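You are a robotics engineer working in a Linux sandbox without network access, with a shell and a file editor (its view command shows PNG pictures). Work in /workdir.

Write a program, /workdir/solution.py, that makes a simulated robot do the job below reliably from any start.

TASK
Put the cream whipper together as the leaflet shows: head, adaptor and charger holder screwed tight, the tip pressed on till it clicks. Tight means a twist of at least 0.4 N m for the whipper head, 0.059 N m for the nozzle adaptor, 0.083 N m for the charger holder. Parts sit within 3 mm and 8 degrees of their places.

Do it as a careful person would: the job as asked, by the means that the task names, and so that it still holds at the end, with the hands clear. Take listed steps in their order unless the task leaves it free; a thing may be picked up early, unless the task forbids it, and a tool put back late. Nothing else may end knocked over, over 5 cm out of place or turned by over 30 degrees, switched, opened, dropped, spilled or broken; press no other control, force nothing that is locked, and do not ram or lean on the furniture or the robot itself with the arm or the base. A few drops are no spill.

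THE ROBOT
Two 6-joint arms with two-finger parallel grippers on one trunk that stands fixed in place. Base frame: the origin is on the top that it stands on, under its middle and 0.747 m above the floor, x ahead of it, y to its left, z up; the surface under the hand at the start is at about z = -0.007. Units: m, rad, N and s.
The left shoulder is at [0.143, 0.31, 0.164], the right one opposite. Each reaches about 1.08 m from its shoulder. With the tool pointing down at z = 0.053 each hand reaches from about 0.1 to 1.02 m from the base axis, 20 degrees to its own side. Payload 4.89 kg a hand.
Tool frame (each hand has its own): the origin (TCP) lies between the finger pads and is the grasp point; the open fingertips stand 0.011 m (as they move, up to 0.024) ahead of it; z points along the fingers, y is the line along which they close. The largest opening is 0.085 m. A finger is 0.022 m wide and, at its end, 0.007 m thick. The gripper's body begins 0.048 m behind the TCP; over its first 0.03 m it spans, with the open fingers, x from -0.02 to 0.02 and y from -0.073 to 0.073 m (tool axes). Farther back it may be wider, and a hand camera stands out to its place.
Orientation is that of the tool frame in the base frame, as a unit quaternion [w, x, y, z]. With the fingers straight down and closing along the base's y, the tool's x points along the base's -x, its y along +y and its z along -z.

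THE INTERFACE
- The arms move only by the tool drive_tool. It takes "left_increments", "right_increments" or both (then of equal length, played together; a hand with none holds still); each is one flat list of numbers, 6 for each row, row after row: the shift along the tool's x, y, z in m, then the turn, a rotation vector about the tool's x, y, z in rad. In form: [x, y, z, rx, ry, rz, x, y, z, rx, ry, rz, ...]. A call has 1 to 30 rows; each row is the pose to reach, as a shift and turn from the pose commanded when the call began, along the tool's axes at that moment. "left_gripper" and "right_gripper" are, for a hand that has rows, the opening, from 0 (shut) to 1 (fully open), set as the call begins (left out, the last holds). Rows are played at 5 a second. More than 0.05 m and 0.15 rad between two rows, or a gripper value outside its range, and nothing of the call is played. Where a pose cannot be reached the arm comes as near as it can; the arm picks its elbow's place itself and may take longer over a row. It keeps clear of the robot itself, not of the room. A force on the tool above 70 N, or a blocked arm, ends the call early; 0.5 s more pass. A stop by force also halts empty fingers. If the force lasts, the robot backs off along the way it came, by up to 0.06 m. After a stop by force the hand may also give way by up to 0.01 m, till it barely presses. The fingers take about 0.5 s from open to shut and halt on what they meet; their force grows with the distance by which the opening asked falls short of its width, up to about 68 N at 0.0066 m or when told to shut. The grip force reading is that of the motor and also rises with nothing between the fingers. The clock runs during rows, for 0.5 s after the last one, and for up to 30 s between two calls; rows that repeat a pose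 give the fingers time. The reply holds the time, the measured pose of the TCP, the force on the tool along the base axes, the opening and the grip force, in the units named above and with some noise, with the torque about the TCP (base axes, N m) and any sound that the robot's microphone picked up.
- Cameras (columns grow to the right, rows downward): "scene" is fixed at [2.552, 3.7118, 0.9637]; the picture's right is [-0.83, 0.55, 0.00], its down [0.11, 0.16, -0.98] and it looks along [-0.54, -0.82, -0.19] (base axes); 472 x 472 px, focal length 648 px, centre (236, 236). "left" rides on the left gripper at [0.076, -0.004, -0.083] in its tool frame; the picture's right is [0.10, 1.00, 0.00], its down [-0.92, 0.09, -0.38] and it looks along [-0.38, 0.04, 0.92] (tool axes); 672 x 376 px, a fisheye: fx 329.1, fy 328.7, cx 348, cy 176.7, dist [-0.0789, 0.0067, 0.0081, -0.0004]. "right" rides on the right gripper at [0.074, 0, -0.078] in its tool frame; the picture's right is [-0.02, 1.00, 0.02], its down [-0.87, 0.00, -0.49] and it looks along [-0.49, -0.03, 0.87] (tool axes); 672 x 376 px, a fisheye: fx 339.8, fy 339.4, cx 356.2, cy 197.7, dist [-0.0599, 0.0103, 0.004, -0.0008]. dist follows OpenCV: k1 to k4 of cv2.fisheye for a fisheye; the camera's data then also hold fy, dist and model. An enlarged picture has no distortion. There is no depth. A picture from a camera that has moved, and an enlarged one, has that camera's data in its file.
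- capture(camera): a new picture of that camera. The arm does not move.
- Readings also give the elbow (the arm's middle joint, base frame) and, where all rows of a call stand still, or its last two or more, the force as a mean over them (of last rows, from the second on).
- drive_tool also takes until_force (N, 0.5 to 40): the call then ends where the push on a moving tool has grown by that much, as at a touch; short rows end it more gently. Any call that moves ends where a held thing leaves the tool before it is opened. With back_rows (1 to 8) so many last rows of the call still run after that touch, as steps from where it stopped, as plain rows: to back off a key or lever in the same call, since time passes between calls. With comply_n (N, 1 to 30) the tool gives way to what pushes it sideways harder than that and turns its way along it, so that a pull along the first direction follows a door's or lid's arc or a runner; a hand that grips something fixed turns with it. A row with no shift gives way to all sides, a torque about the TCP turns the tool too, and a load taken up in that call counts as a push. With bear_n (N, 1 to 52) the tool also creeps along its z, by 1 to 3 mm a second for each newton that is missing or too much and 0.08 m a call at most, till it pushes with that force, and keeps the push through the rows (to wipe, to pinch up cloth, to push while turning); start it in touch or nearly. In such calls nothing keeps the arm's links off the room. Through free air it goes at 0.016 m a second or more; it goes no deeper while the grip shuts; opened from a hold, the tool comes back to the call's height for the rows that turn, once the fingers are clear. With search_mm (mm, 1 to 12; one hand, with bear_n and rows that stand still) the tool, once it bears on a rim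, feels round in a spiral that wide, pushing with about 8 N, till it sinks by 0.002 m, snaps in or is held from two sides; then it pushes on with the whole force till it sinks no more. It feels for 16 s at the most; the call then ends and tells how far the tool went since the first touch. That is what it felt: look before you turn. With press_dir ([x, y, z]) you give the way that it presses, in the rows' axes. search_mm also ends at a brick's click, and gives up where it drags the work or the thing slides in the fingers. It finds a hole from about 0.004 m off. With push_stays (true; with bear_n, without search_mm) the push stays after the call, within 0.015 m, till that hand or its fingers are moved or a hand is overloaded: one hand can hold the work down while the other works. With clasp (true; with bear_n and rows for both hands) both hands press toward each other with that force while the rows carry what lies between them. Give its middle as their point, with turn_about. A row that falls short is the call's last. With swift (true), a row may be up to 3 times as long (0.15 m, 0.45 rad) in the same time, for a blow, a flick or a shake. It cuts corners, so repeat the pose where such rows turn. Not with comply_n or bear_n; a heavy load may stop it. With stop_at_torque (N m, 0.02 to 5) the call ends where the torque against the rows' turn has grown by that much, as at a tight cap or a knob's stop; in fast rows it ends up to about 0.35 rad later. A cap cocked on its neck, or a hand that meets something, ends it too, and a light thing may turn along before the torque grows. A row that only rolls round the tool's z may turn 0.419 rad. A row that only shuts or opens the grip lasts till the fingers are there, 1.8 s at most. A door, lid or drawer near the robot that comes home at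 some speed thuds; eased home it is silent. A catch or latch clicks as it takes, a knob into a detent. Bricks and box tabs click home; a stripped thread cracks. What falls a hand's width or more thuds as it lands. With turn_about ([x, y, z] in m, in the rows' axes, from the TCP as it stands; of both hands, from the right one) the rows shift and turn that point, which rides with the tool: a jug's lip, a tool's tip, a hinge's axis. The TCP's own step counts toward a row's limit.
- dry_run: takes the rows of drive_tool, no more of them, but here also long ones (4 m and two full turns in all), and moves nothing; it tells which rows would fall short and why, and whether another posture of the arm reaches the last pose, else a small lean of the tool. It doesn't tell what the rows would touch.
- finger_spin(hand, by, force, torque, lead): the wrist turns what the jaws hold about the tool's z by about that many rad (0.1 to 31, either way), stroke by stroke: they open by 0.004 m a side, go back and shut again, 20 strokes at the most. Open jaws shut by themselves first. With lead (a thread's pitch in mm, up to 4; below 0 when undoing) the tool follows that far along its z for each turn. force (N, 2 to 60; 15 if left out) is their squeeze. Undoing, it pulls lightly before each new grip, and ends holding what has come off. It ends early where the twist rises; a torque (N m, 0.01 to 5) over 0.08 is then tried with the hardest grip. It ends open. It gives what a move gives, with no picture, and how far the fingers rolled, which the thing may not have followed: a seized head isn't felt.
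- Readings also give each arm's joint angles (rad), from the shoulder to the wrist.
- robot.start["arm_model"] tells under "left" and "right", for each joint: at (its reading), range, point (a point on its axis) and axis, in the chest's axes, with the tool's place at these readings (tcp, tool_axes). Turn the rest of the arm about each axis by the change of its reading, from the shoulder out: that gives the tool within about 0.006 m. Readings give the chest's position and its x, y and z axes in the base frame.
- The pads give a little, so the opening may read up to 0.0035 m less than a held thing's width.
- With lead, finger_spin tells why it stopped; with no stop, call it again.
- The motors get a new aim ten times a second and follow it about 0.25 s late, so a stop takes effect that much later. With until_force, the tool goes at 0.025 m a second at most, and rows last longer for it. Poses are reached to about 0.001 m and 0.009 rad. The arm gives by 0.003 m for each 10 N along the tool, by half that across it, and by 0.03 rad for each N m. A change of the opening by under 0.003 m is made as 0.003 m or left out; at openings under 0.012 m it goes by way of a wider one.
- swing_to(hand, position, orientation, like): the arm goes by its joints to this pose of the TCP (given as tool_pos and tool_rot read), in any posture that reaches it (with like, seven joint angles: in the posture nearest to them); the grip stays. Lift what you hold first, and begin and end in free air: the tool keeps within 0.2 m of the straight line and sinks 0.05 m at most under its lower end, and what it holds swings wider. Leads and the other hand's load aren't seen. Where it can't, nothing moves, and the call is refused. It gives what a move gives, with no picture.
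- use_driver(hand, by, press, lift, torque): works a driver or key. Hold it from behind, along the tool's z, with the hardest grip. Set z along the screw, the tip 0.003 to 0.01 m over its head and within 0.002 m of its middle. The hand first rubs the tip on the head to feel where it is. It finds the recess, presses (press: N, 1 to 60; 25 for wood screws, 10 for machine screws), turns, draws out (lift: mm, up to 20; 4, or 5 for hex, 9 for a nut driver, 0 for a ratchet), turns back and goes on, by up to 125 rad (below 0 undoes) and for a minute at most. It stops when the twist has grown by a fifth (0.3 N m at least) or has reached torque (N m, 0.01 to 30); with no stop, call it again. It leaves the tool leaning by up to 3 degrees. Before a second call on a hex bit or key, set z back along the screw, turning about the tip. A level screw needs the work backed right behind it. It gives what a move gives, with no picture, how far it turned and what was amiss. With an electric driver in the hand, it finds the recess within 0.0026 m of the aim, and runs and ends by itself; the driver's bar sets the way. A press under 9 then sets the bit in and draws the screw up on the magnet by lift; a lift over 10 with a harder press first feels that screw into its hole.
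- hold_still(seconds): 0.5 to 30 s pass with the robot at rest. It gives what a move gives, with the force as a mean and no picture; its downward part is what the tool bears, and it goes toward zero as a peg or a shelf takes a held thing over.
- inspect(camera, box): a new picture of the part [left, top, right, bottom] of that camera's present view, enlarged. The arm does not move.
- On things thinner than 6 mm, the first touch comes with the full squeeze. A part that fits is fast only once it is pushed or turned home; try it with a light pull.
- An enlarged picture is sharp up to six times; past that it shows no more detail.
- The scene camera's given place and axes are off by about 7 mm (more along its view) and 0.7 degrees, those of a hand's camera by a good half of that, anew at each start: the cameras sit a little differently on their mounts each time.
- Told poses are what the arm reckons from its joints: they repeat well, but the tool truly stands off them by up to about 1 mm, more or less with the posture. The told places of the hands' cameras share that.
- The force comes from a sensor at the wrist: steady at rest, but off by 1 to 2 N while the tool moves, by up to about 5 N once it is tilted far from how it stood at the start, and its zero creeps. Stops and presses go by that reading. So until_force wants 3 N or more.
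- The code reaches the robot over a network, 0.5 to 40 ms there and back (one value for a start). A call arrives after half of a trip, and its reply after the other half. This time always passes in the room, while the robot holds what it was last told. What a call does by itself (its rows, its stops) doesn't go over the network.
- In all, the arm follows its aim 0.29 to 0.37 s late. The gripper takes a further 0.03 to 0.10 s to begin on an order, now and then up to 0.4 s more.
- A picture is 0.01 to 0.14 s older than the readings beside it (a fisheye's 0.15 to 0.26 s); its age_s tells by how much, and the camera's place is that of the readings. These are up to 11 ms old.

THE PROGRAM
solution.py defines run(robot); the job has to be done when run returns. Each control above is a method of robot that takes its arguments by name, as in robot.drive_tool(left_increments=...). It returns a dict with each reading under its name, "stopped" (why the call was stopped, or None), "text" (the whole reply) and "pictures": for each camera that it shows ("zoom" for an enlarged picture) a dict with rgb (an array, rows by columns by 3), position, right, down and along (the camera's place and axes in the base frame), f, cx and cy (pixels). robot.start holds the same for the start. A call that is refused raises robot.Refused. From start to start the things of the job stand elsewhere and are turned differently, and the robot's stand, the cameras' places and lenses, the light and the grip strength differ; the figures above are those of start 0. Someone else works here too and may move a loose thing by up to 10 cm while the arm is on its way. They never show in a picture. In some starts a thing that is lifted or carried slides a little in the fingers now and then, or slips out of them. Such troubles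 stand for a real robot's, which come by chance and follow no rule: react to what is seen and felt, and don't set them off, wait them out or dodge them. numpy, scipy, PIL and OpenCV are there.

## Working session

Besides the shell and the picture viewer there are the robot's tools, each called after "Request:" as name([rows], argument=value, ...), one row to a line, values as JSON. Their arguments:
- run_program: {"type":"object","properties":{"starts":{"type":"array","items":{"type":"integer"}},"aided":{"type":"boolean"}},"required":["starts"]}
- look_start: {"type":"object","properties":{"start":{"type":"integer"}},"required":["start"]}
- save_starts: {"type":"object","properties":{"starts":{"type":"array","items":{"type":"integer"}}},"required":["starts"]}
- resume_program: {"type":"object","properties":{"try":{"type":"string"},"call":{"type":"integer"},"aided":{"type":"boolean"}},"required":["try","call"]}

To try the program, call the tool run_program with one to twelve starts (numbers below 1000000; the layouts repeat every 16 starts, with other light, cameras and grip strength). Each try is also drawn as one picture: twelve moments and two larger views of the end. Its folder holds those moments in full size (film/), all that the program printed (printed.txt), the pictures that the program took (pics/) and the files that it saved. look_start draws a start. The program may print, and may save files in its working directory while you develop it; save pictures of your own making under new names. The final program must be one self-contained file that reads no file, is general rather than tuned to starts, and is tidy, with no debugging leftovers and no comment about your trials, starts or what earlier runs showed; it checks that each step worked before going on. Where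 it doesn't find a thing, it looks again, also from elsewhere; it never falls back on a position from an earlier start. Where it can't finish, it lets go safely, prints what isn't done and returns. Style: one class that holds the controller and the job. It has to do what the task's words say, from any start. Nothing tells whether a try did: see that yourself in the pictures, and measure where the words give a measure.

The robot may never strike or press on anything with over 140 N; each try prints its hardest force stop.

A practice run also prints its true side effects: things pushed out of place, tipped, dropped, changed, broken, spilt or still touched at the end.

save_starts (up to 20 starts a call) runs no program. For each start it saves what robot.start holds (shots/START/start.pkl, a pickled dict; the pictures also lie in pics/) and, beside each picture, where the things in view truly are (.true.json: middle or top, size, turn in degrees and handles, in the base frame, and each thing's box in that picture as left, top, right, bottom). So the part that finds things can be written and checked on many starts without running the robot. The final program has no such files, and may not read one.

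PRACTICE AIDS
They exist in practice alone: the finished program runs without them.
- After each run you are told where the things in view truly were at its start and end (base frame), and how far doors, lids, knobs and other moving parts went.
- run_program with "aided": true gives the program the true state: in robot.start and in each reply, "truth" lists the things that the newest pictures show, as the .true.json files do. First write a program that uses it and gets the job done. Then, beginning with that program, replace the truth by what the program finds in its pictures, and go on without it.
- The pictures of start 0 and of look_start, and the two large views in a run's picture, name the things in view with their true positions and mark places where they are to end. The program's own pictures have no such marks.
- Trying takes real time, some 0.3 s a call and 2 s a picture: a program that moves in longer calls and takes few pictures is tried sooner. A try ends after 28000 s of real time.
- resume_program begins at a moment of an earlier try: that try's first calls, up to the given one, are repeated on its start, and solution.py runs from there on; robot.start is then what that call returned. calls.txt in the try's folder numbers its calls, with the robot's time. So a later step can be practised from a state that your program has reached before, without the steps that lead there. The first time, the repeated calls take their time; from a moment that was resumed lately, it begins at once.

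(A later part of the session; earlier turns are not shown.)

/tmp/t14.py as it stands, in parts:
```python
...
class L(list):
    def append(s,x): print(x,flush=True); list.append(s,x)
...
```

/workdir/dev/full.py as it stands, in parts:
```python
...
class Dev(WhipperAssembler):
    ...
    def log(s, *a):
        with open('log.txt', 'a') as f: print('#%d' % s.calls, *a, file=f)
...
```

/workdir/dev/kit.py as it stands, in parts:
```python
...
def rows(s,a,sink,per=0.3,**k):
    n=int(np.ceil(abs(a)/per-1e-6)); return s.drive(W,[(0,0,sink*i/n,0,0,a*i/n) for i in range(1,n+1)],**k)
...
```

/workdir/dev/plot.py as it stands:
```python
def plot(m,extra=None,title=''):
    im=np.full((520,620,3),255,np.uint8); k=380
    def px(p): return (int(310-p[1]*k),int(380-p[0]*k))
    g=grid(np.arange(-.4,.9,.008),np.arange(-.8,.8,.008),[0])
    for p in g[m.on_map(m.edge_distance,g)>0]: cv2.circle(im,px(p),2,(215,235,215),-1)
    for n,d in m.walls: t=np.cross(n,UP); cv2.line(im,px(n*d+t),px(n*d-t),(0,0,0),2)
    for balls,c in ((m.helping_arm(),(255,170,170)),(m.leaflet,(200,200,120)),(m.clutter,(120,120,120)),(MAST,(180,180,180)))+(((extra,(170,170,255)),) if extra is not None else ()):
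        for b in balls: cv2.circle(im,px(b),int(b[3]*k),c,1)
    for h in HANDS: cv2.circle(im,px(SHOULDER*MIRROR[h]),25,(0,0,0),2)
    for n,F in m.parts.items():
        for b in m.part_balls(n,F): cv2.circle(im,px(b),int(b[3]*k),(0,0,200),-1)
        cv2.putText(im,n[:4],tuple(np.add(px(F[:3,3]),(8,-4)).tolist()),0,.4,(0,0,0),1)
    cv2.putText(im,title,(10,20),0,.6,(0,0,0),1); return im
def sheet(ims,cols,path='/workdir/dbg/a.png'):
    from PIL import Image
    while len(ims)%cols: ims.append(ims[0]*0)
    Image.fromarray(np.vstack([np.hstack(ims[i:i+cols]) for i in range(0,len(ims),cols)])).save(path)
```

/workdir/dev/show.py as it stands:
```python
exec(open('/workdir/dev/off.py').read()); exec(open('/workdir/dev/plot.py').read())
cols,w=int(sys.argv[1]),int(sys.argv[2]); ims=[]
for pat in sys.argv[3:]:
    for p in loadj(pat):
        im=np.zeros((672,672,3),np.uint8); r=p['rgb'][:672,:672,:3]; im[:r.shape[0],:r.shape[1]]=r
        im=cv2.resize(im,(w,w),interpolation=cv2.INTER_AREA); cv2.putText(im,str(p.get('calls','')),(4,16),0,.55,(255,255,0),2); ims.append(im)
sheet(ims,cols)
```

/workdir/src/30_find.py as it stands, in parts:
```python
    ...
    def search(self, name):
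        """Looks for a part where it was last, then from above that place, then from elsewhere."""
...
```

```bash
cd /workdir; awk -F'[# ]' '$2>=105' runs/102_start224/log.txt | sed 's/: the force on the tool changed by as much as was asked/ touch/' | cut -c1-200 | head -150
```

```text
#105 examine head (539.9 333.6 -6.8) x27 [0.4, 0.16, 0.4, 0.17, 0.13, 0.43] ERR (0.0 0.4 0.2) yaw -0 tilt 0 
#105 ===== survey True sim 207s real 258s
#105 SITE True right ('(205.0 70.0 -6.8)', '(237.3 254.3 -6.8)', array([ 0.99,  0.42,  2.56,  1.41, -1.51,  0.  ])) 12s
#105 RELOCATE bottle
#105 TAKE left bottle lean 15 to axis 15
#110 sight left bottle [0.6] (-0.0 0.0 0.0) ERR (0.3 0.3 -0.4) tilt 0/0
#114    . L {'until_force': 6} [] (240.3 254.0 89.6) F [0.3, 0.9, 0.2] M [-0.11, 0.02, 0.07] w 0.07
#115    . L {'left_gripper': 0.0} [] (240.2 254.0 89.7) F [0.0, 1.8, 0.7] M [-0.21, 0.01, 0.06] w 0.0568
#118 grip bottle [] (0.0 0.0 0.0) 0.0deg ERR (132.8 -25.5 102.9) tilt 0/90
#118 !! SETBACK RuntimeError('the bottle has left the fingers') measure_grip<take<relocate<arrange<add<persist
#120    . L {} ['stopped in row 1 (left hand): the held thing left the tool'] (240.5 253.4 160.6) F [-0.4, 0.6, 0.1] M [-0.08, -0.03, 0.01] w 0.0
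#120 !! SETBACK RuntimeError('the left arm did not get through') follow<travel<park<search<locate<arrange<add<persist
#147 examine bottle (66.8 1.9 -6.8) x0 [0.05, 0.06, 0.08, 0.05, 0.06, 0.11]  
#155 examine bottle (-142.1 266.5 -6.8) x0 [0.02, 0.01, 0.07, 0.08, 0.04, 0.08]  
#163 examine bottle (156.9 221.8 -6.8) x10 [0.09, 0.05, 0.21, 0.26, 0.07, 0.3] ERR (35.2 9.8 -0.2) tilt 90/90 
#173 examine bottle (640.5 748.8 -6.8) x10 [0.0, 0.0, 0.0, 0.0, 0.01, 0.01] ERR (35.2 9.8 -0.2) tilt 90/90 
#203 examine bottle (61.7 5.2 -6.8) x10 [0.06, 0.05, 0.04, 0.09, 0.05, 0.1] ERR (35.2 9.8 -0.2) tilt 90/90 
#211 examine bottle (857.7 517.3 -6.8) x10 [0.0, 0.0, 0.0, 0.0, 0.01, 0.01] ERR (35.2 9.8 -0.2) tilt 90/90 
#220 examine bottle (-0.4 -172.9 -6.8) x10 [0.02, 0.01, 0.01, 0.02, 0.01, 0.02] ERR (35.2 9.8 -0.2) tilt 90/90 
#229 examine bottle (93.6 203.6 -6.8) x15 [0.07, 0.05, 0.37, 0.2, 0.37, 0.37] ERR (-8.3 -1.7 -0.2) tilt 90/90 
#229 SITE True right ('(205.0 70.0 -6.8)', '(171.0 232.2 21.8)', array([ 0.99,  0.42,  2.56,  1.41, -1.51,  0.  ])) 4s
#229 RELOCATE bottle
#229 TAKE left bottle lean -45 to axis 45
#233 sight left bottle [0.54]  
#233 !! SETBACK RuntimeError('the bottle is no longer where it was') sight<take<relocate<arrange<add<persist
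#243 examine bottle (111.7 216.3 -6.8) x26 [0.07, 0.04, 0.5, 0.25, 0.5, 0.54] ERR (-0.4 0.4 -0.2) tilt 90/90 
#275 examine gasket (380.6 365.8 -6.8) x22 [0.48, 0.22, 0.16, 0.18, 0.18, 0.58] ERR (0.4 0.0 -0.1) tilt 0/0 scale 1.006
#275 SITE True right ('(205.0 70.0 -6.8)', '(178.9 234.0 21.8)', array([ 0.99,  0.42,  2.56,  1.41, -1.51,  0.  ])) 4s
#275 SITE True right ('(205.0 70.0 -6.8)', '(178.9 234.0 21.8)', array([ 0.99,  0.42,  2.56,  1.41, -1.51,  0.  ])) 4s
#275 RELOCATE bottle
#275 TAKE left bottle lean -45 to axis 45
#281 sight left bottle [0.51] (0.6 0.3 0.0) ERR (0.3 0.4 -0.2) tilt 90/90
#284    . L {'until_force': 6} [] (91.5 210.1 29.9) F [0.1, -2.2, 2.0] M [0.17, 0.17, 0.14] w 0.0693
#285    . L {'left_gripper': 0.0} [] (91.3 210.1 29.8) F [-1.2, -1.2, 2.5] M [0.21, 0.09, 0.19] w 0.0563
#288 grip bottle [0.67, 0.66] (-0.2 0.2 -0.1) 0.2deg ERR (0.1 0.1 -0.5) tilt 90/90
#292 grip bottle [0.68, 0.68] (0.6 -0.1 0.7) 1.1deg ERR (-0.1 0.1 0.3) tilt 1/1
#294    . L {'until_force': 4} ['stopped in row 8 (left hand) touch'] (211.7 72.2 85.7) F [0.2, 1.1, -0.1] M [-0.19, 0.18, 0.12] w 0.0563
#303 examine bottle (205.0 69.7 -6.8) x34 [0.59, 0.05, 0.08, 0.08, 0.09, 0.64] ERR (0.1 0.0 -0.4) tilt 0/0 
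#311 sight right bottle [0.61] (0.4 0.2 0.0) ERR (0.5 0.2 -0.4) tilt 0/0
#314    . R {'right_gripper': 0.0} [] (201.1 59.4 65.8) F [1.8, -2.8, 1.0] M [-0.19, -0.05, 0.52] w 0.0552
#322 measure bottle [0.51] (0.6 0.2 0.0) ERR (0.1 0.4 -0.4) tilt 0/0
#322 TAKE left gasket lean 0 to axis 0
#326 sight left gasket [0.79] (-0.5 -0.1 0.0) ERR (-0.0 -0.1 -0.1) tilt 0/0
#329    . L {'until_force': 6} [] (381.3 367.2 19.4) F [0.8, -0.4, 0.5] M [0.05, 0.1, -0.01] w 0.0563
#330    . L {'left_gripper': 0.0} [] (381.2 366.9 21.4) F [-1.6, -0.2, 6.6] M [-0.09, 0.16, -0.03] w 0.022
#331    . L {} ['stopped in row 3 (left hand): the held thing left the tool'] (380.7 366.6 69.9) F [0.2, -0.6, -0.4] M [0.07, 0.02, -0.01] w 0.0
#333 grip gasket [] (0.0 0.0 0.0) 0.0deg ERR (123.5 53.7 48.1) tilt 0/180
#333 !! SETBACK RuntimeError('the gasket has left the fingers') measure_grip<take<bring<add<persist
#357 examine gasket (262.0 315.9 -6.8) x27 [0.38, 0.59, 0.15, 0.14, 0.14, 0.59] ERR (0.0 0.4 -0.1) tilt 180/180 scale 1.006
#357 RELOCATE gasket
#357 TAKE left gasket lean 60 to axis 120
#362 sight left gasket [0.56] (-0.2 -0.1 0.0) ERR (-0.2 0.3 -0.1) tilt 180/180
#365    . L {'until_force': 6} [] (267.7 318.0 15.6) F [-0.4, 1.3, -0.2] M [-0.2, 0.08, 0.19] w 0.0561
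#366    . L {'left_gripper': 0.0} [] (269.5 318.8 17.1) F [3.9, 3.8, 7.2] M [-0.25, 0.33, 0.14] w 0.0191
#369 grip gasket [0.2, 0.26] (0.1 0.3 -0.4) 3.7deg ERR (-0.8 -0.2 0.2) tilt 176/177
#373 grip gasket [0.31, 0.33] (1.0 0.5 -1.5) 2.4deg ERR (-2.9 -0.7 0.2) tilt 72/76
#375    . L {'until_force': 4} ['stopped in row 8 (left hand) touch'] (435.3 127.0 23.4) F [0.6, -2.3, 3.6] M [0.18, 0.15, 0.14] w 0.018
#384 examine gasket (449.3 139.7 -6.8) x31 [0.67, 0.25, 0.16, 0.16, 0.15, 0.68] ERR (0.0 0.7 -0.1) tilt 0/0 scale 1.006
#391 measure bottle [0.51] (-0.2 -0.1 0.0) ERR (-0.1 0.3 -0.4) tilt 0/0
#391 TAKE left gasket lean 0 to axis 0
#395 sight left gasket [0.81] (0.0 -0.2 0.0) ERR (0.0 0.6 -0.1) tilt 0/0
#399    . L {'until_force': 6} [] (448.9 119.4 20.5) F [-0.1, -0.3, 0.0] M [0.04, -0.01, 0.02] w 0.0568
#400    . L {'left_gripper': 0.0} ['stopped in row 1 (left hand): the force on the tool passed its limit at 94 N (the readings are from after the stop)'] (449.6 118.8 26.0) F [0.8, 0.3, 1.3] M [0.02, 
#401 !! SETBACK RuntimeError('the gasket is not between the fingers') grasp<take<bring<add<persist
#401 ===== add gasket False sim 804s real 858s
#409 ===== clear_away True sim 823s real 873s
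```

```bash
cd /workdir; grep -h "^#400" runs/102_start224/log.txt; echo; python3 - <<'E'
import glob,re
for f in sorted(glob.glob('runs/0[6-9]*/log.txt')+glob.glob('runs/1*/log.txt')):
    L=open(f).read().split('\n')
    for i,l in enumerate(L):
        if 'HOME gasket' in l:
            j=i-1; rows=[]
            while '   . ' in L[j]: rows.insert(0,L[j]); j-=1
            foot=re.findall(r'foot gasket \((.*?)\)',L[j]); out=[]
            for r in rows:
                m=re.search(r"\{(.*?)\} (\[.*\]) \((.*?)\) F \[(.*?)\].* w (.*)",r)
                if m and m[1]: out.append((float(m[3].split()[2]),float(m[4].split(',')[2]),float(m[5])*1e3,'L'*('left the' in m[2])+'c'*('click' in m[2] or 'snap' in m[2])))
            if out: print(f[5:-8].replace('_start',' '),foot[0].split()[2] if foot else '-',' '.join('%.1f/%.0f/%.0f%s'%(z-out[-1][0],F,w,c) for z,F,w,c in out),l.split('gasket')[1][:7],end=' | ' if i%1 else '\n')
E
```

```text
#400    . L {'left_gripper': 0.0} ['stopped in row 1 (left hand): the force on the tool passed its limit at 94 N (the readings are from after the stop)'] (449.6 118.8 26.0) F [0.8, 0.3, 1.3] M [0.02, 0.08, -0.02] w 0.002

067 100 0.1 5.0/2/30 0.0/4/29  (0.8) 
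067 101 2.3 6.4/1/31 0.0/51/32  (1.0) 
067 102 1.8 5.2/0/32 0.0/50/33  (0.1) 
067 104 0.9 6.3/0/32 0.0/49/33  (-1.4)
067 108 0.1 5.0/-1/31 0.0/0/31  (0.5) 
067 110 - 4.1/1/33 0.0/49/34  (-0.0)
067 98 0.0 5.3/1/30 0.0/50/32  (-0.2)
067 99 1.6 6.9/1/30 0.0/46/31  (-2.1)
085 160 -0.2 4.6/-0/30 0.2/32/32 0.0/48/32  (0.2) 
085 161 3.5 6.2/1/32 0.4/32/34 0.0/52/36  (0.2) 
085 163 -0.2 5.1/0/30 0.1/31/30 0.0/49/31  (0.8) 
085 167 3.1 5.7/1/32 0.1/34/33 0.0/50/33  (0.7) 
085 169 0.7 5.6/1/30 0.2/31/31 0.0/47/32  (-0.3)
085 170 -1.4 0.7/-0/32 0.1/31/32 0.0/49/33  (0.9) 
085 171 1.5 6.0/1/31 0.2/30/33 0.0/51/33  (0.9) 
085 172 1.5 5.6/0/30 0.2/30/31 0.0/51/32  (0.5) 
085 173 1.7 5.0/1/32 0.6/0/32 0.0/53/32  (0.7) 
085 174 2.3 4.9/-0/33 0.3/31/34 0.0/50/34  (0.8) 
085 175 0.7 5.4/0/32 0.8/29/30 0.0/50/33  (-0.2)
088 176 2.5 6.1/0/30 0.4/33/31 0.0/50/32  (0.4) 
088 177 2.4 6.4/1/32 0.9/28/34 0.0/51/34  (-0.3)
088 178 -3.1 2.4/1/30 0.2/32/32 0.0/48/32  (0.2) 
088 179 0.3 5.6/1/30 0.2/33/30 0.0/51/32  (-0.3)
088 180 0.4 5.6/0/30 0.3/32/31 0.0/48/32  (0.6) 
088 181 3.6 6.8/1/32 0.4/25/33 0.0/51/34  (0.4) 
088 182 2.8 5.3/-0/32 0.3/26/32 0.0/50/34  (1.0) 
088 183 1.2 5.8/1/32 0.3/31/33 0.0/50/35  (0.1) 
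088 184 0.7 4.8/0/32 0.2/30/34 0.0/49/34  (0.9) 
088 185 0.6 4.0/-1/30 0.2/30/31 0.0/51/31  (1.1) 
088 186 0.7 6.0/0/31 0.5/32/32 0.0/50/30  (0.2) 
088 187 1.7 5.2/2/32 0.1/34/32 0.0/50/34  (-0.1)
089 189 -0.6 4.9/0/31 0.8/1/31 0.0/50/33  (-0.5)
089 190 -0.4 6.5/0/34 0.3/30/35 0.0/50/36  (-0.3)
089 191 0.8 4.0/-0/32 0.6/32/30 0.0/47/34  (-0.0)
089 192 -2.0 0.5/1/30 0.1/33/30 0.0/52/31  (0.6) 
089 195 1.2 5.8/3/30 0.2/32/30 0.0/50/31  (0.6) 
089 197 0.8 6.5/1/32 0.3/31/33 0.0/50/34  (-0.7)
089 201 -0.7 5.1/1/30 0.1/33/31 0.0/48/32  (-0.4)
089 202 -0.6 5.9/2/32 0.2/34/31 0.0/50/32  (-0.1)
089 204 1.2 1.8/1/31 0.4/33/31 0.0/50/33  (-0.7)
089 206 0.8 4.9/-0/33 0.3/31/34 0.0/48/35  (0.6) 
089 222 1.6 6.8/-0/33 0.2/30/34 0.0/51/34  (-0.1)
093 188 -0.0 4.1/0/31 0.2/31/32 0.0/50/32  (-0.3)
093 224 1.2 3.9/1/30 0.2/33/31 0.0/51/32  (0.6) 
093 225 2.6 1.6/0/32 0.0/31/35 0.0/6/33  (6.0) 
093 225 - 5.8/-0/32 0.3/32/34 0.0/49/35  (-0.2)
093 226 0.0 5.0/2/30 0.2/33/31 0.0/51/32  (0.5) 
093 227 1.2 0.8/2/30 0.2/31/30 0.0/51/31  (0.4) 
093 228 -0.6 4.8/-0/30 0.1/31/31 0.0/50/32  (0.8) 
093 229 2.3 5.4/1/31 0.2/35/32 0.0/52/32  (0.7) 
093 231 -0.0 6.3/1/32 0.2/31/33 0.0/49/34  (-0.2)
093 232 1.1 4.9/1/32 0.2/31/32 0.0/48/33  (1.1) 
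093 233 1.1 5.4/-0/30 0.1/32/30 0.0/50/31  (0.8) 
093 234 0.6 4.9/1/31 0.2/32/32 0.0/50/32  (0.3) 
097 229 1.6 5.7/1/31 0.2/33/32 0.0/49/32  (0.4) 
098 227 0.9 6.0/2/30 0.1/32/30 0.0/51/31  (0.3) 
098 229 2.4 5.4/2/31 0.2/31/32 0.0/50/32  (0.6) 
098 230 2.4 6.0/0/32 0.3/31/33 0.0/50/34  (1.0) 
098 232 2.5 5.9/1/32 0.6/26/32 0.0/50/33  (0.8) 
098 233 1.3 4.4/0/30 0.3/31/30 0.0/52/31  (0.5) 
102 188 0.5 5.2/-0/31 0.1/1/31 0.0/48/32  (0.5) 
102 225 1.7 7.1/1/32 6.5/31/32 0.0/8/39L  (-9.5)
102 226 -0.2 4.7/2/30 0.2/32/31 0.0/52/32  (0.5) 
102 227 1.4 5.5/1/30 0.2/32/30 0.0/49/30  (0.9) 
102 228 0.5 2.7/-1/30 0.1/32/32 0.0/50/32  (0.4) 
102 233 1.9 4.9/0/30 0.2/31/30 0.0/50/31  (1.1) 
102 234 0.5 4.7/0/31 0.2/33/32 0.0/50/32  (-0.0)
```

```bash
cd /workdir/dev; ls ../runs/102_start225 | grep "p01[5-9]"; python3 show.py 3 420 '102_start225/p016[25]*' '102_start225/p0181*' '102_start225/p019[89]*' '102_start225/p020[0-9]*'
```

```text
p0150_measure_bottle.pkl
p0155_sight_gasket.pkl
p0162_measure_grip_gasket.pkl
p0165_measure_grip_gasket.pkl
p0181_x_gasket.pkl
p0185_sight_head.pkl
p0193_measure_grip_head.pkl
```

View /workdir/dbg/a.png

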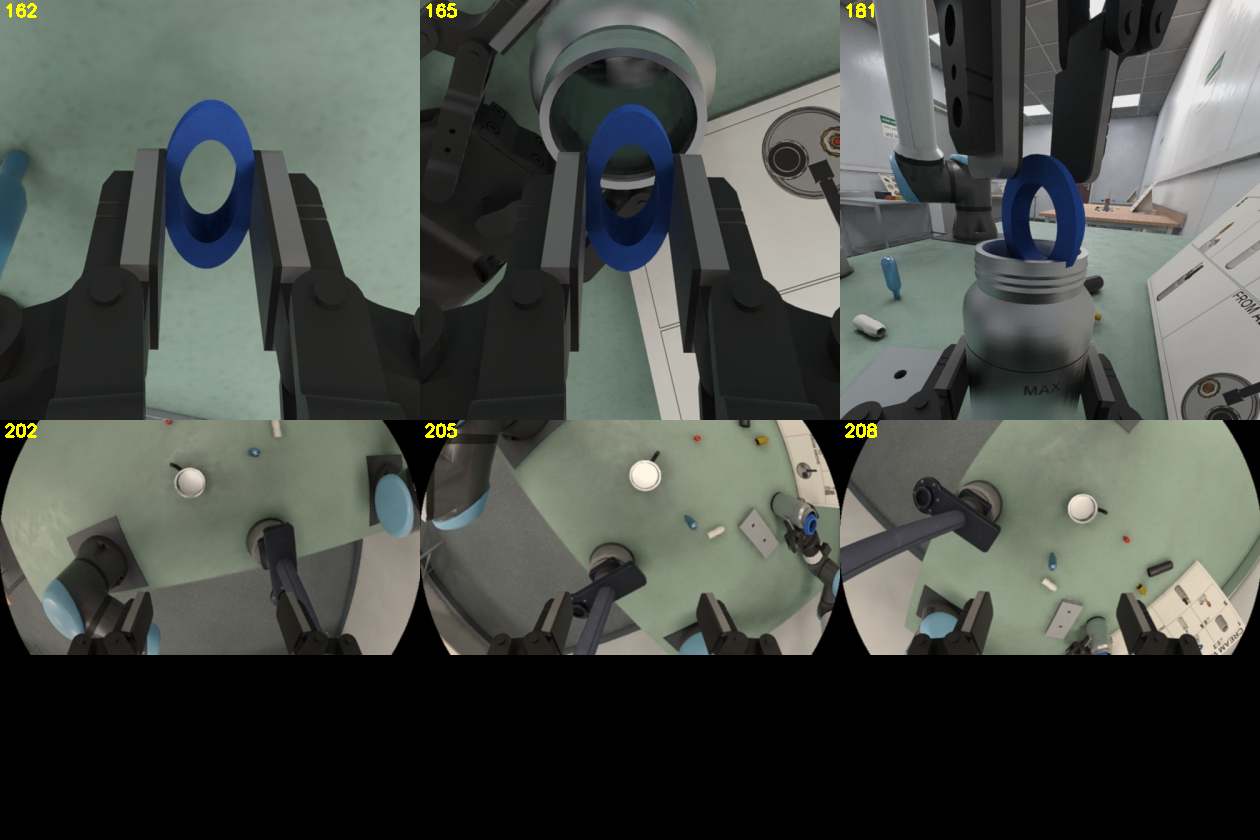

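```bash
cd /workdir; python3 - <<'E'
import glob,re,collections,numpy as np
H=collections.defaultdict(list); G=[]
for f in sorted(glob.glob('runs/0[6-9]*/log.txt')+glob.glob('runs/1*/log.txt')):
    T=open(f).read(); L=T.split('\n'); t=re.findall(r'table \((.*?)\)',T)
    for i,l in enumerate(L):
        m=re.search(r'HOME (\w+) \((.*?)\)',l)
        if m: H[m[1]].append(float(m[2]))
        if re.search('TAKE \w+ gasket lean -?0 ',l) and t:
            for j in range(i,min(i+6,len(L))):
                if "gripper': 0.0" in L[j]:
                    r=[re.search(r"\] \((.*?)\) F \[(.*?)\].* w (.*)",L[k]) for k in (j-1,j)]
                    if not all(r): break
                    z=[float(x[1].split()[2])-float(t[-1]) for x in r]; w0=float(r[0][3])-.012
                    tip=(np.sqrt(.0572**2-(w0/2-.0055)**2)-.0323)*1e3
                    nxt=next((x for x in L[j:j+12] if 'SETBACK' in x or 'foot' in x or 'examine' in x),'')
                    G.append((z[0]-tip,z[1]-z[0],float(r[0][2].split(',')[2]),float(r[1][2].split(',')[2]),float(r[1][3])*1e3,f[5:-8].replace('_start',' '),nxt.split('(')[1][:40] if 'SETBACK' in nxt else ''))
                    break
for k,v in H.items(): v=np.sort(v); print(k,len(v),v[:5],np.median(v),v[v<2.6][-3:])
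G.sort(); print(len(G))
print(' | '.join('%.1f %+.1f F%.0f w%.0f%s'%(g[0],g[1],g[3],g[4],' <<'+g[5]+' '+g[6] if g[6] else '') for g in G))
E
grep -h "passed its limit" runs/0[6-9]*/log.txt runs/1*/log.txt | sed 's/(the readings.*//' | cut -c1-170 | awk '{print}' | tail -30
```

```text
gasket 67 [-9.5 -2.1 -1.4 -0.7 -0.7] 0.4 [1.1 1.1 1.1]
head 70 [-2.8 -2.8 -2.8 -2.7 -2.7] -0.6 [0.3 0.3 0.7]
piston 54 [-1.7 -1.1 -0.9 -0.9 -0.7] -0.4 [0.1 0.1 0.2]
adaptor 52 [-0.7 -0.6 -0.5 -0.3 -0.2] 0.25 [0.8 0.9 0.9]
charger 59 [-0.2 -0.1  0.1  0.1  0.2] 0.6 [1.1 1.4 1.8]
holder 53 [-2.  -1.3 -0.9 -0.6 -0.5] 0.0 [1.  1.5 2.4]
tip 44 [-1.2 -0.8 -0.5 -0.4 -0.4] 0.4 [1.2 1.4 1.5]
102
3.2 +1.9 F4 w22 | 3.6 +0.8 F4 w20 | 3.6 +0.5 F2 w20 | 3.7 +0.5 F-0 w21 | 3.8 +0.7 F1 w20 | 3.8 +1.2 F4 w20 <<089 197 "the gasket can't be made out in the fin | 3.8 +1.9 F4 w21 | 3.8 +2.0 F7 w22 <<102 224 'the gasket has left the fingers') measu | 3.8 +0.9 F3 w22 | 3.8 +1.0 F-0 w21 | 3.9 +0.6 F2 w24 | 3.9 +0.4 F0 w22 | 4.0 +0.5 F1 w20 | 4.0 +1.9 F6 w22 | 4.0 +2.0 F7 w21 | 4.0 +1.5 F4 w21 | 4.1 +2.0 F5 w22 | 4.1 +0.5 F-0 w20 | 4.1 +0.7 F1 w22 | 4.1 +1.0 F4 w22 | 4.1 +0.7 F4 w21 | 4.1 +0.3 F1 w24 | 4.1 +1.2 F5 w22 | 4.1 +2.0 F8 w22 | 4.2 +1.2 F3 w20 | 4.2 +0.4 F3 w20 | 4.2 +1.6 F3 w20 | 4.3 +0.8 F4 w21 | 4.3 +1.4 F2 w20 <<102 233 'the gasket has left the fingers') measu | 4.3 +1.7 F8 w21 | 4.3 +0.3 F-0 w20 | 4.3 +1.3 F4 w21 | 4.3 +1.3 F4 w20 | 4.3 +1.7 F4 w20 | 4.3 +1.5 F4 w22 | 4.4 +1.3 F3 w23 | 4.4 +2.9 F4 w22 | 4.4 +0.6 F4 w21 | 4.4 +1.8 F6 w20 | 4.4 +1.1 F2 w21 | 4.4 +1.9 F6 w21 | 4.4 +0.8 F4 w22 | 4.4 +0.9 F5 w22 | 4.4 +1.7 F2 w23 | 4.5 +1.4 F4 w21 | 4.5 +1.9 F5 w21 | 4.5 +2.1 F7 w20 | 4.5 +0.8 F4 w22 | 4.5 +1.1 F3 w21 | 4.5 +1.7 F6 w22 | 4.5 +2.2 F7 w22 | 4.5 +0.3 F1 w20 | 4.6 +0.2 F6 w21 | 4.6 +0.8 F4 w20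 | 4.6 +2.4 F6 w20 | 4.6 +2.3 F4 w21 | 4.6 +2.5 F5 w21 | 4.6 +0.7 F1 w22 | 4.6 +0.2 F1 w20 | 4.7 +1.5 F4 w21 | 4.7 +0.9 F3 w21 | 4.7 +0.4 F3 w20 | 4.7 +1.5 F6 w22 <<085 173 'the gasket has left the fingers') measu | 4.7 +1.7 F6 w21 | 4.7 +1.4 F7 w22 | 4.7 +0.5 F4 w20 | 4.7 +1.3 F5 w20 | 4.8 +1.5 F5 w22 | 4.8 +1.1 F6 w23 | 4.8 +1.4 F5 w23 | 4.8 +1.8 F7 w20 | 4.8 +0.6 F4 w23 | 4.8 +0.9 F3 w21 | 4.8 +0.7 F3 w21 | 4.8 +0.5 F3 w20 | 4.9 +1.5 F5 w21 | 4.9 +1.5 F4 w21 | 4.9 +1.2 F4 w23 | 4.9 +2.3 F7 w21 <<085 167 'the right arm did not get through') fol | 4.9 +1.1 F3 w20 | 5.0 +5.5 F1 w2 <<102 224 'the gasket is not between the fingers') | 5.0 +1.5 F3 w21 | 5.0 +0.8 F2 w21 | 5.0 +1.0 F4 w22 | 5.0 +2.5 F8 w23 | 5.1 +1.1 F4 w22 | 5.1 +1.6 F7 w22 | 5.1 +1.1 F4 w22 | 5.3 +1.5 F5 w20 | 5.4 +1.3 F7 w23 | 5.4 +0.4 F0 w23 | 5.6 -1.5 F-0 w0 <<098 229 'the gasket is not between the fingers') | 5.7 +1.2 F8 w22 | 6.0 +0.3 F0 w20 | 6.1 +1.5 F3 w20 <<067 99 'the gasket has left the fingers') measu | 6.4 +1.3 F6 w22 | 6.4 +0.5 F3 w22 <<067 104 'the left arm did not get through') foll | 14.6 +0.1 F-0 w0 <<089 188 'the gasket is not between the fingers') | 15.4 +0.0 F-0 w0 <<089 188 'the gasket is not between the fingers') | 15.7 +0.0 F-0 w0 <<089 188 'the gasket is not between the fingers') | 16.7 +0.0 F-0 w0 <<089 188 'the gasket is not between the fingers') | 22.2 +1.1 F3 w22
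#248    . L {'bear_n': 50} ['stops so far: 1, the hardest at 70 N', 'stopped in row 6 (left hand): the force on the tool passed its limit at 70 N 
#368    . R {'bear_n': 50} ['hardest press of base, trunk or arm so far: 78 N', 'stops so far: 3, the hardest at 70 N', 'stopped in row 4 (right hand): the force on the t
#201    . R {'right_gripper': 0.0} ['stops so far: 1, the hardest at 75 N', 'stopped in row 1 (right hand): the force on the tool passed its limit at 75 N 
#231    . R {'bear_n': 32} ['stops so far: 1, the hardest at 70 N', 'stopped in row 5 (right hand): the force on the tool passed its limit at 70 N 
#182    . R {'bear_n': 32} ['stops so far: 1, the hardest at 70 N', 'stopped in row 3 (right hand): the force on the tool passed its limit at 70 N 
#518    . R {'by': 30, 'force': 25, 'torque': 0.25, 'lead': np.float64(2.014)} ['stops so far: 1, the hardest at 70 N', 'stopped: the force on the tool passed its limit a
#573    . R {'bear_n': 5} ['stops so far: 1, the hardest at 70 N', 'stopped in row 9 (right hand): the force on the tool passed its limit at 70 N 
#176    . L {'bear_n': 50} ['stopped in row 8 (left hand): the force on the tool passed its limit at 70 N 
#729    . R {'bear_n': 50} ['heard: snap', 'stopped in row 3 (right hand): the force on the tool passed its limit at 70 N 
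#204    . R {'bear_n': 32} ['stopped in row 4 (right hand): the force on the tool passed its limit at 70 N 
#400    . L {'left_gripper': 0.0} ['stopped in row 1 (left hand): the force on the tool passed its limit at 94 N <stdin>:8: SyntaxWarning: invalid escape sequence '\w'
```

```bash
cd /workdir; for s in 227 228 234 226 233 188 225; do echo "== $s"; awk '/===== add gasket/{p=1} p' runs/102_start$s/log.txt | grep "DUMPED\|SETBACK\|TAKE\|examine head.* x[1-9]\|=====\|tilt [1-9][0-9]*/\|limit" | grep -v "sight\|dump head" | sed 's/\[[^]]*\]//; s/ERR ([^)]*)//; s/RuntimeError//' | awk '/grip head/{printf " {%s}", $NF; next} {printf "\n%s", substr($0,1,110)}' | sed 's/  */ /g' | tr '\n' ';'; echo; done
```

```text
== 227
;#204 ===== add gasket True sim 384s real 438s;#204 TAKE right head lean 15 to axis 15;#229 examine head (415.2 -245.4 -1.2) x26 yaw 0 tilt 0 ;#229 TAKE right head lean 0 to axis 0;#270 examine head (424.5 -279.8 -1.2) x33 yaw -0 tilt 0 ;#270 DUMPED head (424.2 -278.9 -1.1) yaw -0 tilt 0;#270 TAKE right head lean -0 to axis 0;#309 examine head (511.5 -332.2 -1.2) x31 tilt 177/177 ;#309 DUMPED head (511.4 -329.2 37.8) tilt 177/177;#309 TAKE right head lean -31 to axis 150;#316 !! SETBACK ('the fingers met something above the head') take<relocate<bring<add<persist;#325 examine head (512.3 -328.5 -1.2) x29 tilt 178/177 ;#325 TAKE right head lean -31 to axis 150;#333 !! SETBACK ('the fingers met something above the head') take<relocate<bring<add<persist;#342 examine head (512.1 -328.8 -1.2) x30 tilt 176/177 ;#342 TAKE right head lean -33 to axis 150;#350 !! SETBACK ('the fingers met something above the head') take<relocate<bring<add<persist;#366 examine head (512.8 -328.4 -1.2) x26 tilt 180/177 ;#366 TAKE left head lean -15 to axis 165 {179/178} {162/162};#394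 examine head (485.2 -279.9 -1.2) x27 tilt 176/177 ;#394 TAKE right head lean 18 to axis 165 {177/177} {165/163};#425 examine head (485.5 -280.1 -1.2) x28 tilt 177/177 ;#425 TAKE left head lean -3 to axis 180 {176/177} {164/165};#453 examine head (519.7 -279.8 -1.2) x31 tilt 178/177 ;#453 TAKE left head lean 2 to axis 180 {177/177} {164/165};#480 examine head (450.1 -279.3 -1.2) x28 tilt 176/177 ;#480 !! SETBACK ('no grip takes the head to its seat') bring<add<persist;#481 TAKE right head lean -43 to axis 135;#491 !! SETBACK ('the fingers met something above the head') take<relocate<bring<add<persist;#491 ===== add head False sim 988s real 1256s;#494 ===== clear_away True sim 997s real 1261s
== 228
;#542 ===== add gasket True sim 1064s real 1098s;#542 TAKE right head lean 0 to axis 0;#582 examine head (462.0 -139.7 -2.1) x26 tilt 178/177 ;#582 DUMPED head (460.1 -137.6 37.2) tilt 178/177;#582 TAKE right head lean -46 to axis 135 {177/177} {55/55};#609 examine head (380.0 -35.1 -2.1) x25 yaw -0 tilt 0 ;#616 TAKE right head lean 0 to axis 0;#715 ===== add head True sim 1404s real 1649s;#722 ===== clear_away True sim 1421s real 1667s
== 234
;#484 ===== add gasket True sim 1055s real 1022s;#484 TAKE right head lean 45 to axis 45;#511 examine head (204.6 -175.1 -4.0) x27 yaw -0 tilt 0 ;#511 TAKE right head lean 0 to axis 0;#523 !! SETBACK ('the head has left the fingers') measure_grip<take<dump<persist;#547 examine head (207.5 -173.0 -4.0) x25 yaw -1 tilt 0 ;#547 TAKE right head lean 0 to axis 0;#558 !! SETBACK ('the head has left the fingers') measure_grip<take<dump<persist;#582 examine head (200.6 -165.2 -4.0) x28 yaw -0 tilt 0 ;#582 TAKE right head lean 0 to axis 0;#622 examine head (165.5 -192.2 -4.0) x24 yaw -0 tilt 0 ;#622 DUMPED head (165.0 -191.1 -4.0) yaw -0 tilt 0;#622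 TAKE right head lean 15 to axis 15;#647 examine head (205.7 -174.8 -4.0) x24 yaw 0 tilt 0 ;#654 TAKE right head lean 0 to axis 0;#756 ===== add head True sim 1589s real 1828s;#763 ===== clear_away True sim 1609s real 1846s
== 226
;#194 ===== add gasket True sim 360s real 403s;#194 TAKE left head lean 0 to axis 0;#234 examine head (316.7 228.0 -6.1) x14 tilt 164/164 ;#241 examine head (156.0 332.5 -6.1) x14 tilt 164/164 ;#248 examine head (160.4 475.3 -6.1) x14 tilt 164/164 ;#255 examine head (-94.8 732.3 -6.1) x14 tilt 164/164 ;#255 DUMPED head (317.3 228.3 33.7) tilt 164/164;#255 TAKE left head lean -44 to axis 120 {163/164} {40/40};#282 examine head (380.8 140.5 -6.1) x22 yaw -1 tilt 0 ;#289 TAKE left head lean 0 to axis 0;#392 ===== add head True sim 796s real 1149s;#400 ===== clear_away True sim 816s real 1172s
== 233
;#254 ===== add gasket True sim 431s real 537s;#254 TAKE right head lean 0 to axis 0;#266 !! SETBACK ('the right arm did not get through') follow<travel<go<dump<persist;#291 examine head (141.5 -117.9 -2.8) x31 tilt 177/177 ;#291 TAKE right head lean -3 to axis 180 {177/177} {164/164};#318 examine head (379.9 -245.0 -2.8) x32 tilt 177/177 ;#318 TAKE right head lean -46 to axis 135 {177/177} {55/55};#344 examine head (379.5 -279.5 -2.8) x24 yaw 0 tilt 0 ;#351 TAKE right head lean 0 to axis 0;#431 ===== add head True sim 782s real 1158s;#438 ===== clear_away True sim 800s real 1177s
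== 188
;#208 ===== add gasket True sim 371s real 441s;#208 TAKE right head lean 0 to axis 0;#249 examine head (515.4 -243.5 -8.6) x32 tilt 177/177 ;#249 DUMPED head (513.3 -241.5 31.4) tilt 177/177;#249 TAKE right head lean -44 to axis 135 {176/177} {55/55};#275 examine head (519.8 -279.5 -8.6) x10 yaw -75 tilt 0 ;#298 examine head (168.2 -339.0 -8.6) x10 yaw -75 tilt 0 ;#305 examine head (167.3 -479.6 -8.6) x10 yaw -75 tilt 0 ;#314 examine head (-488.4 33.6 -8.6) x10 yaw -75 tilt 0 ;#314 examine head (666.0 -831.2 -8.6) x10 yaw -75 tilt 0 ;#323 TAKE right head lean 0 to axis 0;#337 examine head (543.2 -275.6 -8.6) x29 yaw -0 tilt 0 ;#344 TAKE right head lean 0 to axis 0;#444 ===== add head True sim 880s real 1379s;#450 ===== clear_away True sim 894s real 1395s
== 225
;#181 ===== add gasket True sim 310s real 344s;#181 TAKE left head lean 0 to axis 0;#221 examine head (179.5 130.3 -2.4) x30 tilt 177/177 ;#221 DUMPED head (176.4 128.9 39.7) tilt 177/177;#221 TAKE left head lean -3 to axis 180 {177/177} {164/164};#247 examine head (345.6 34.6 -2.4) x30 tilt 177/177 ;#247 TAKE left head lean -47 to axis 135 {177/177} {55/56};#297 examine head (431.1 293.2 -2.4) x31 yaw 0 tilt 0 ;#304 TAKE left head lean 0 to axis 0;#388 ===== add head True sim 733s real 989s;#395 ===== clear_away True sim 747s real 1002s
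```

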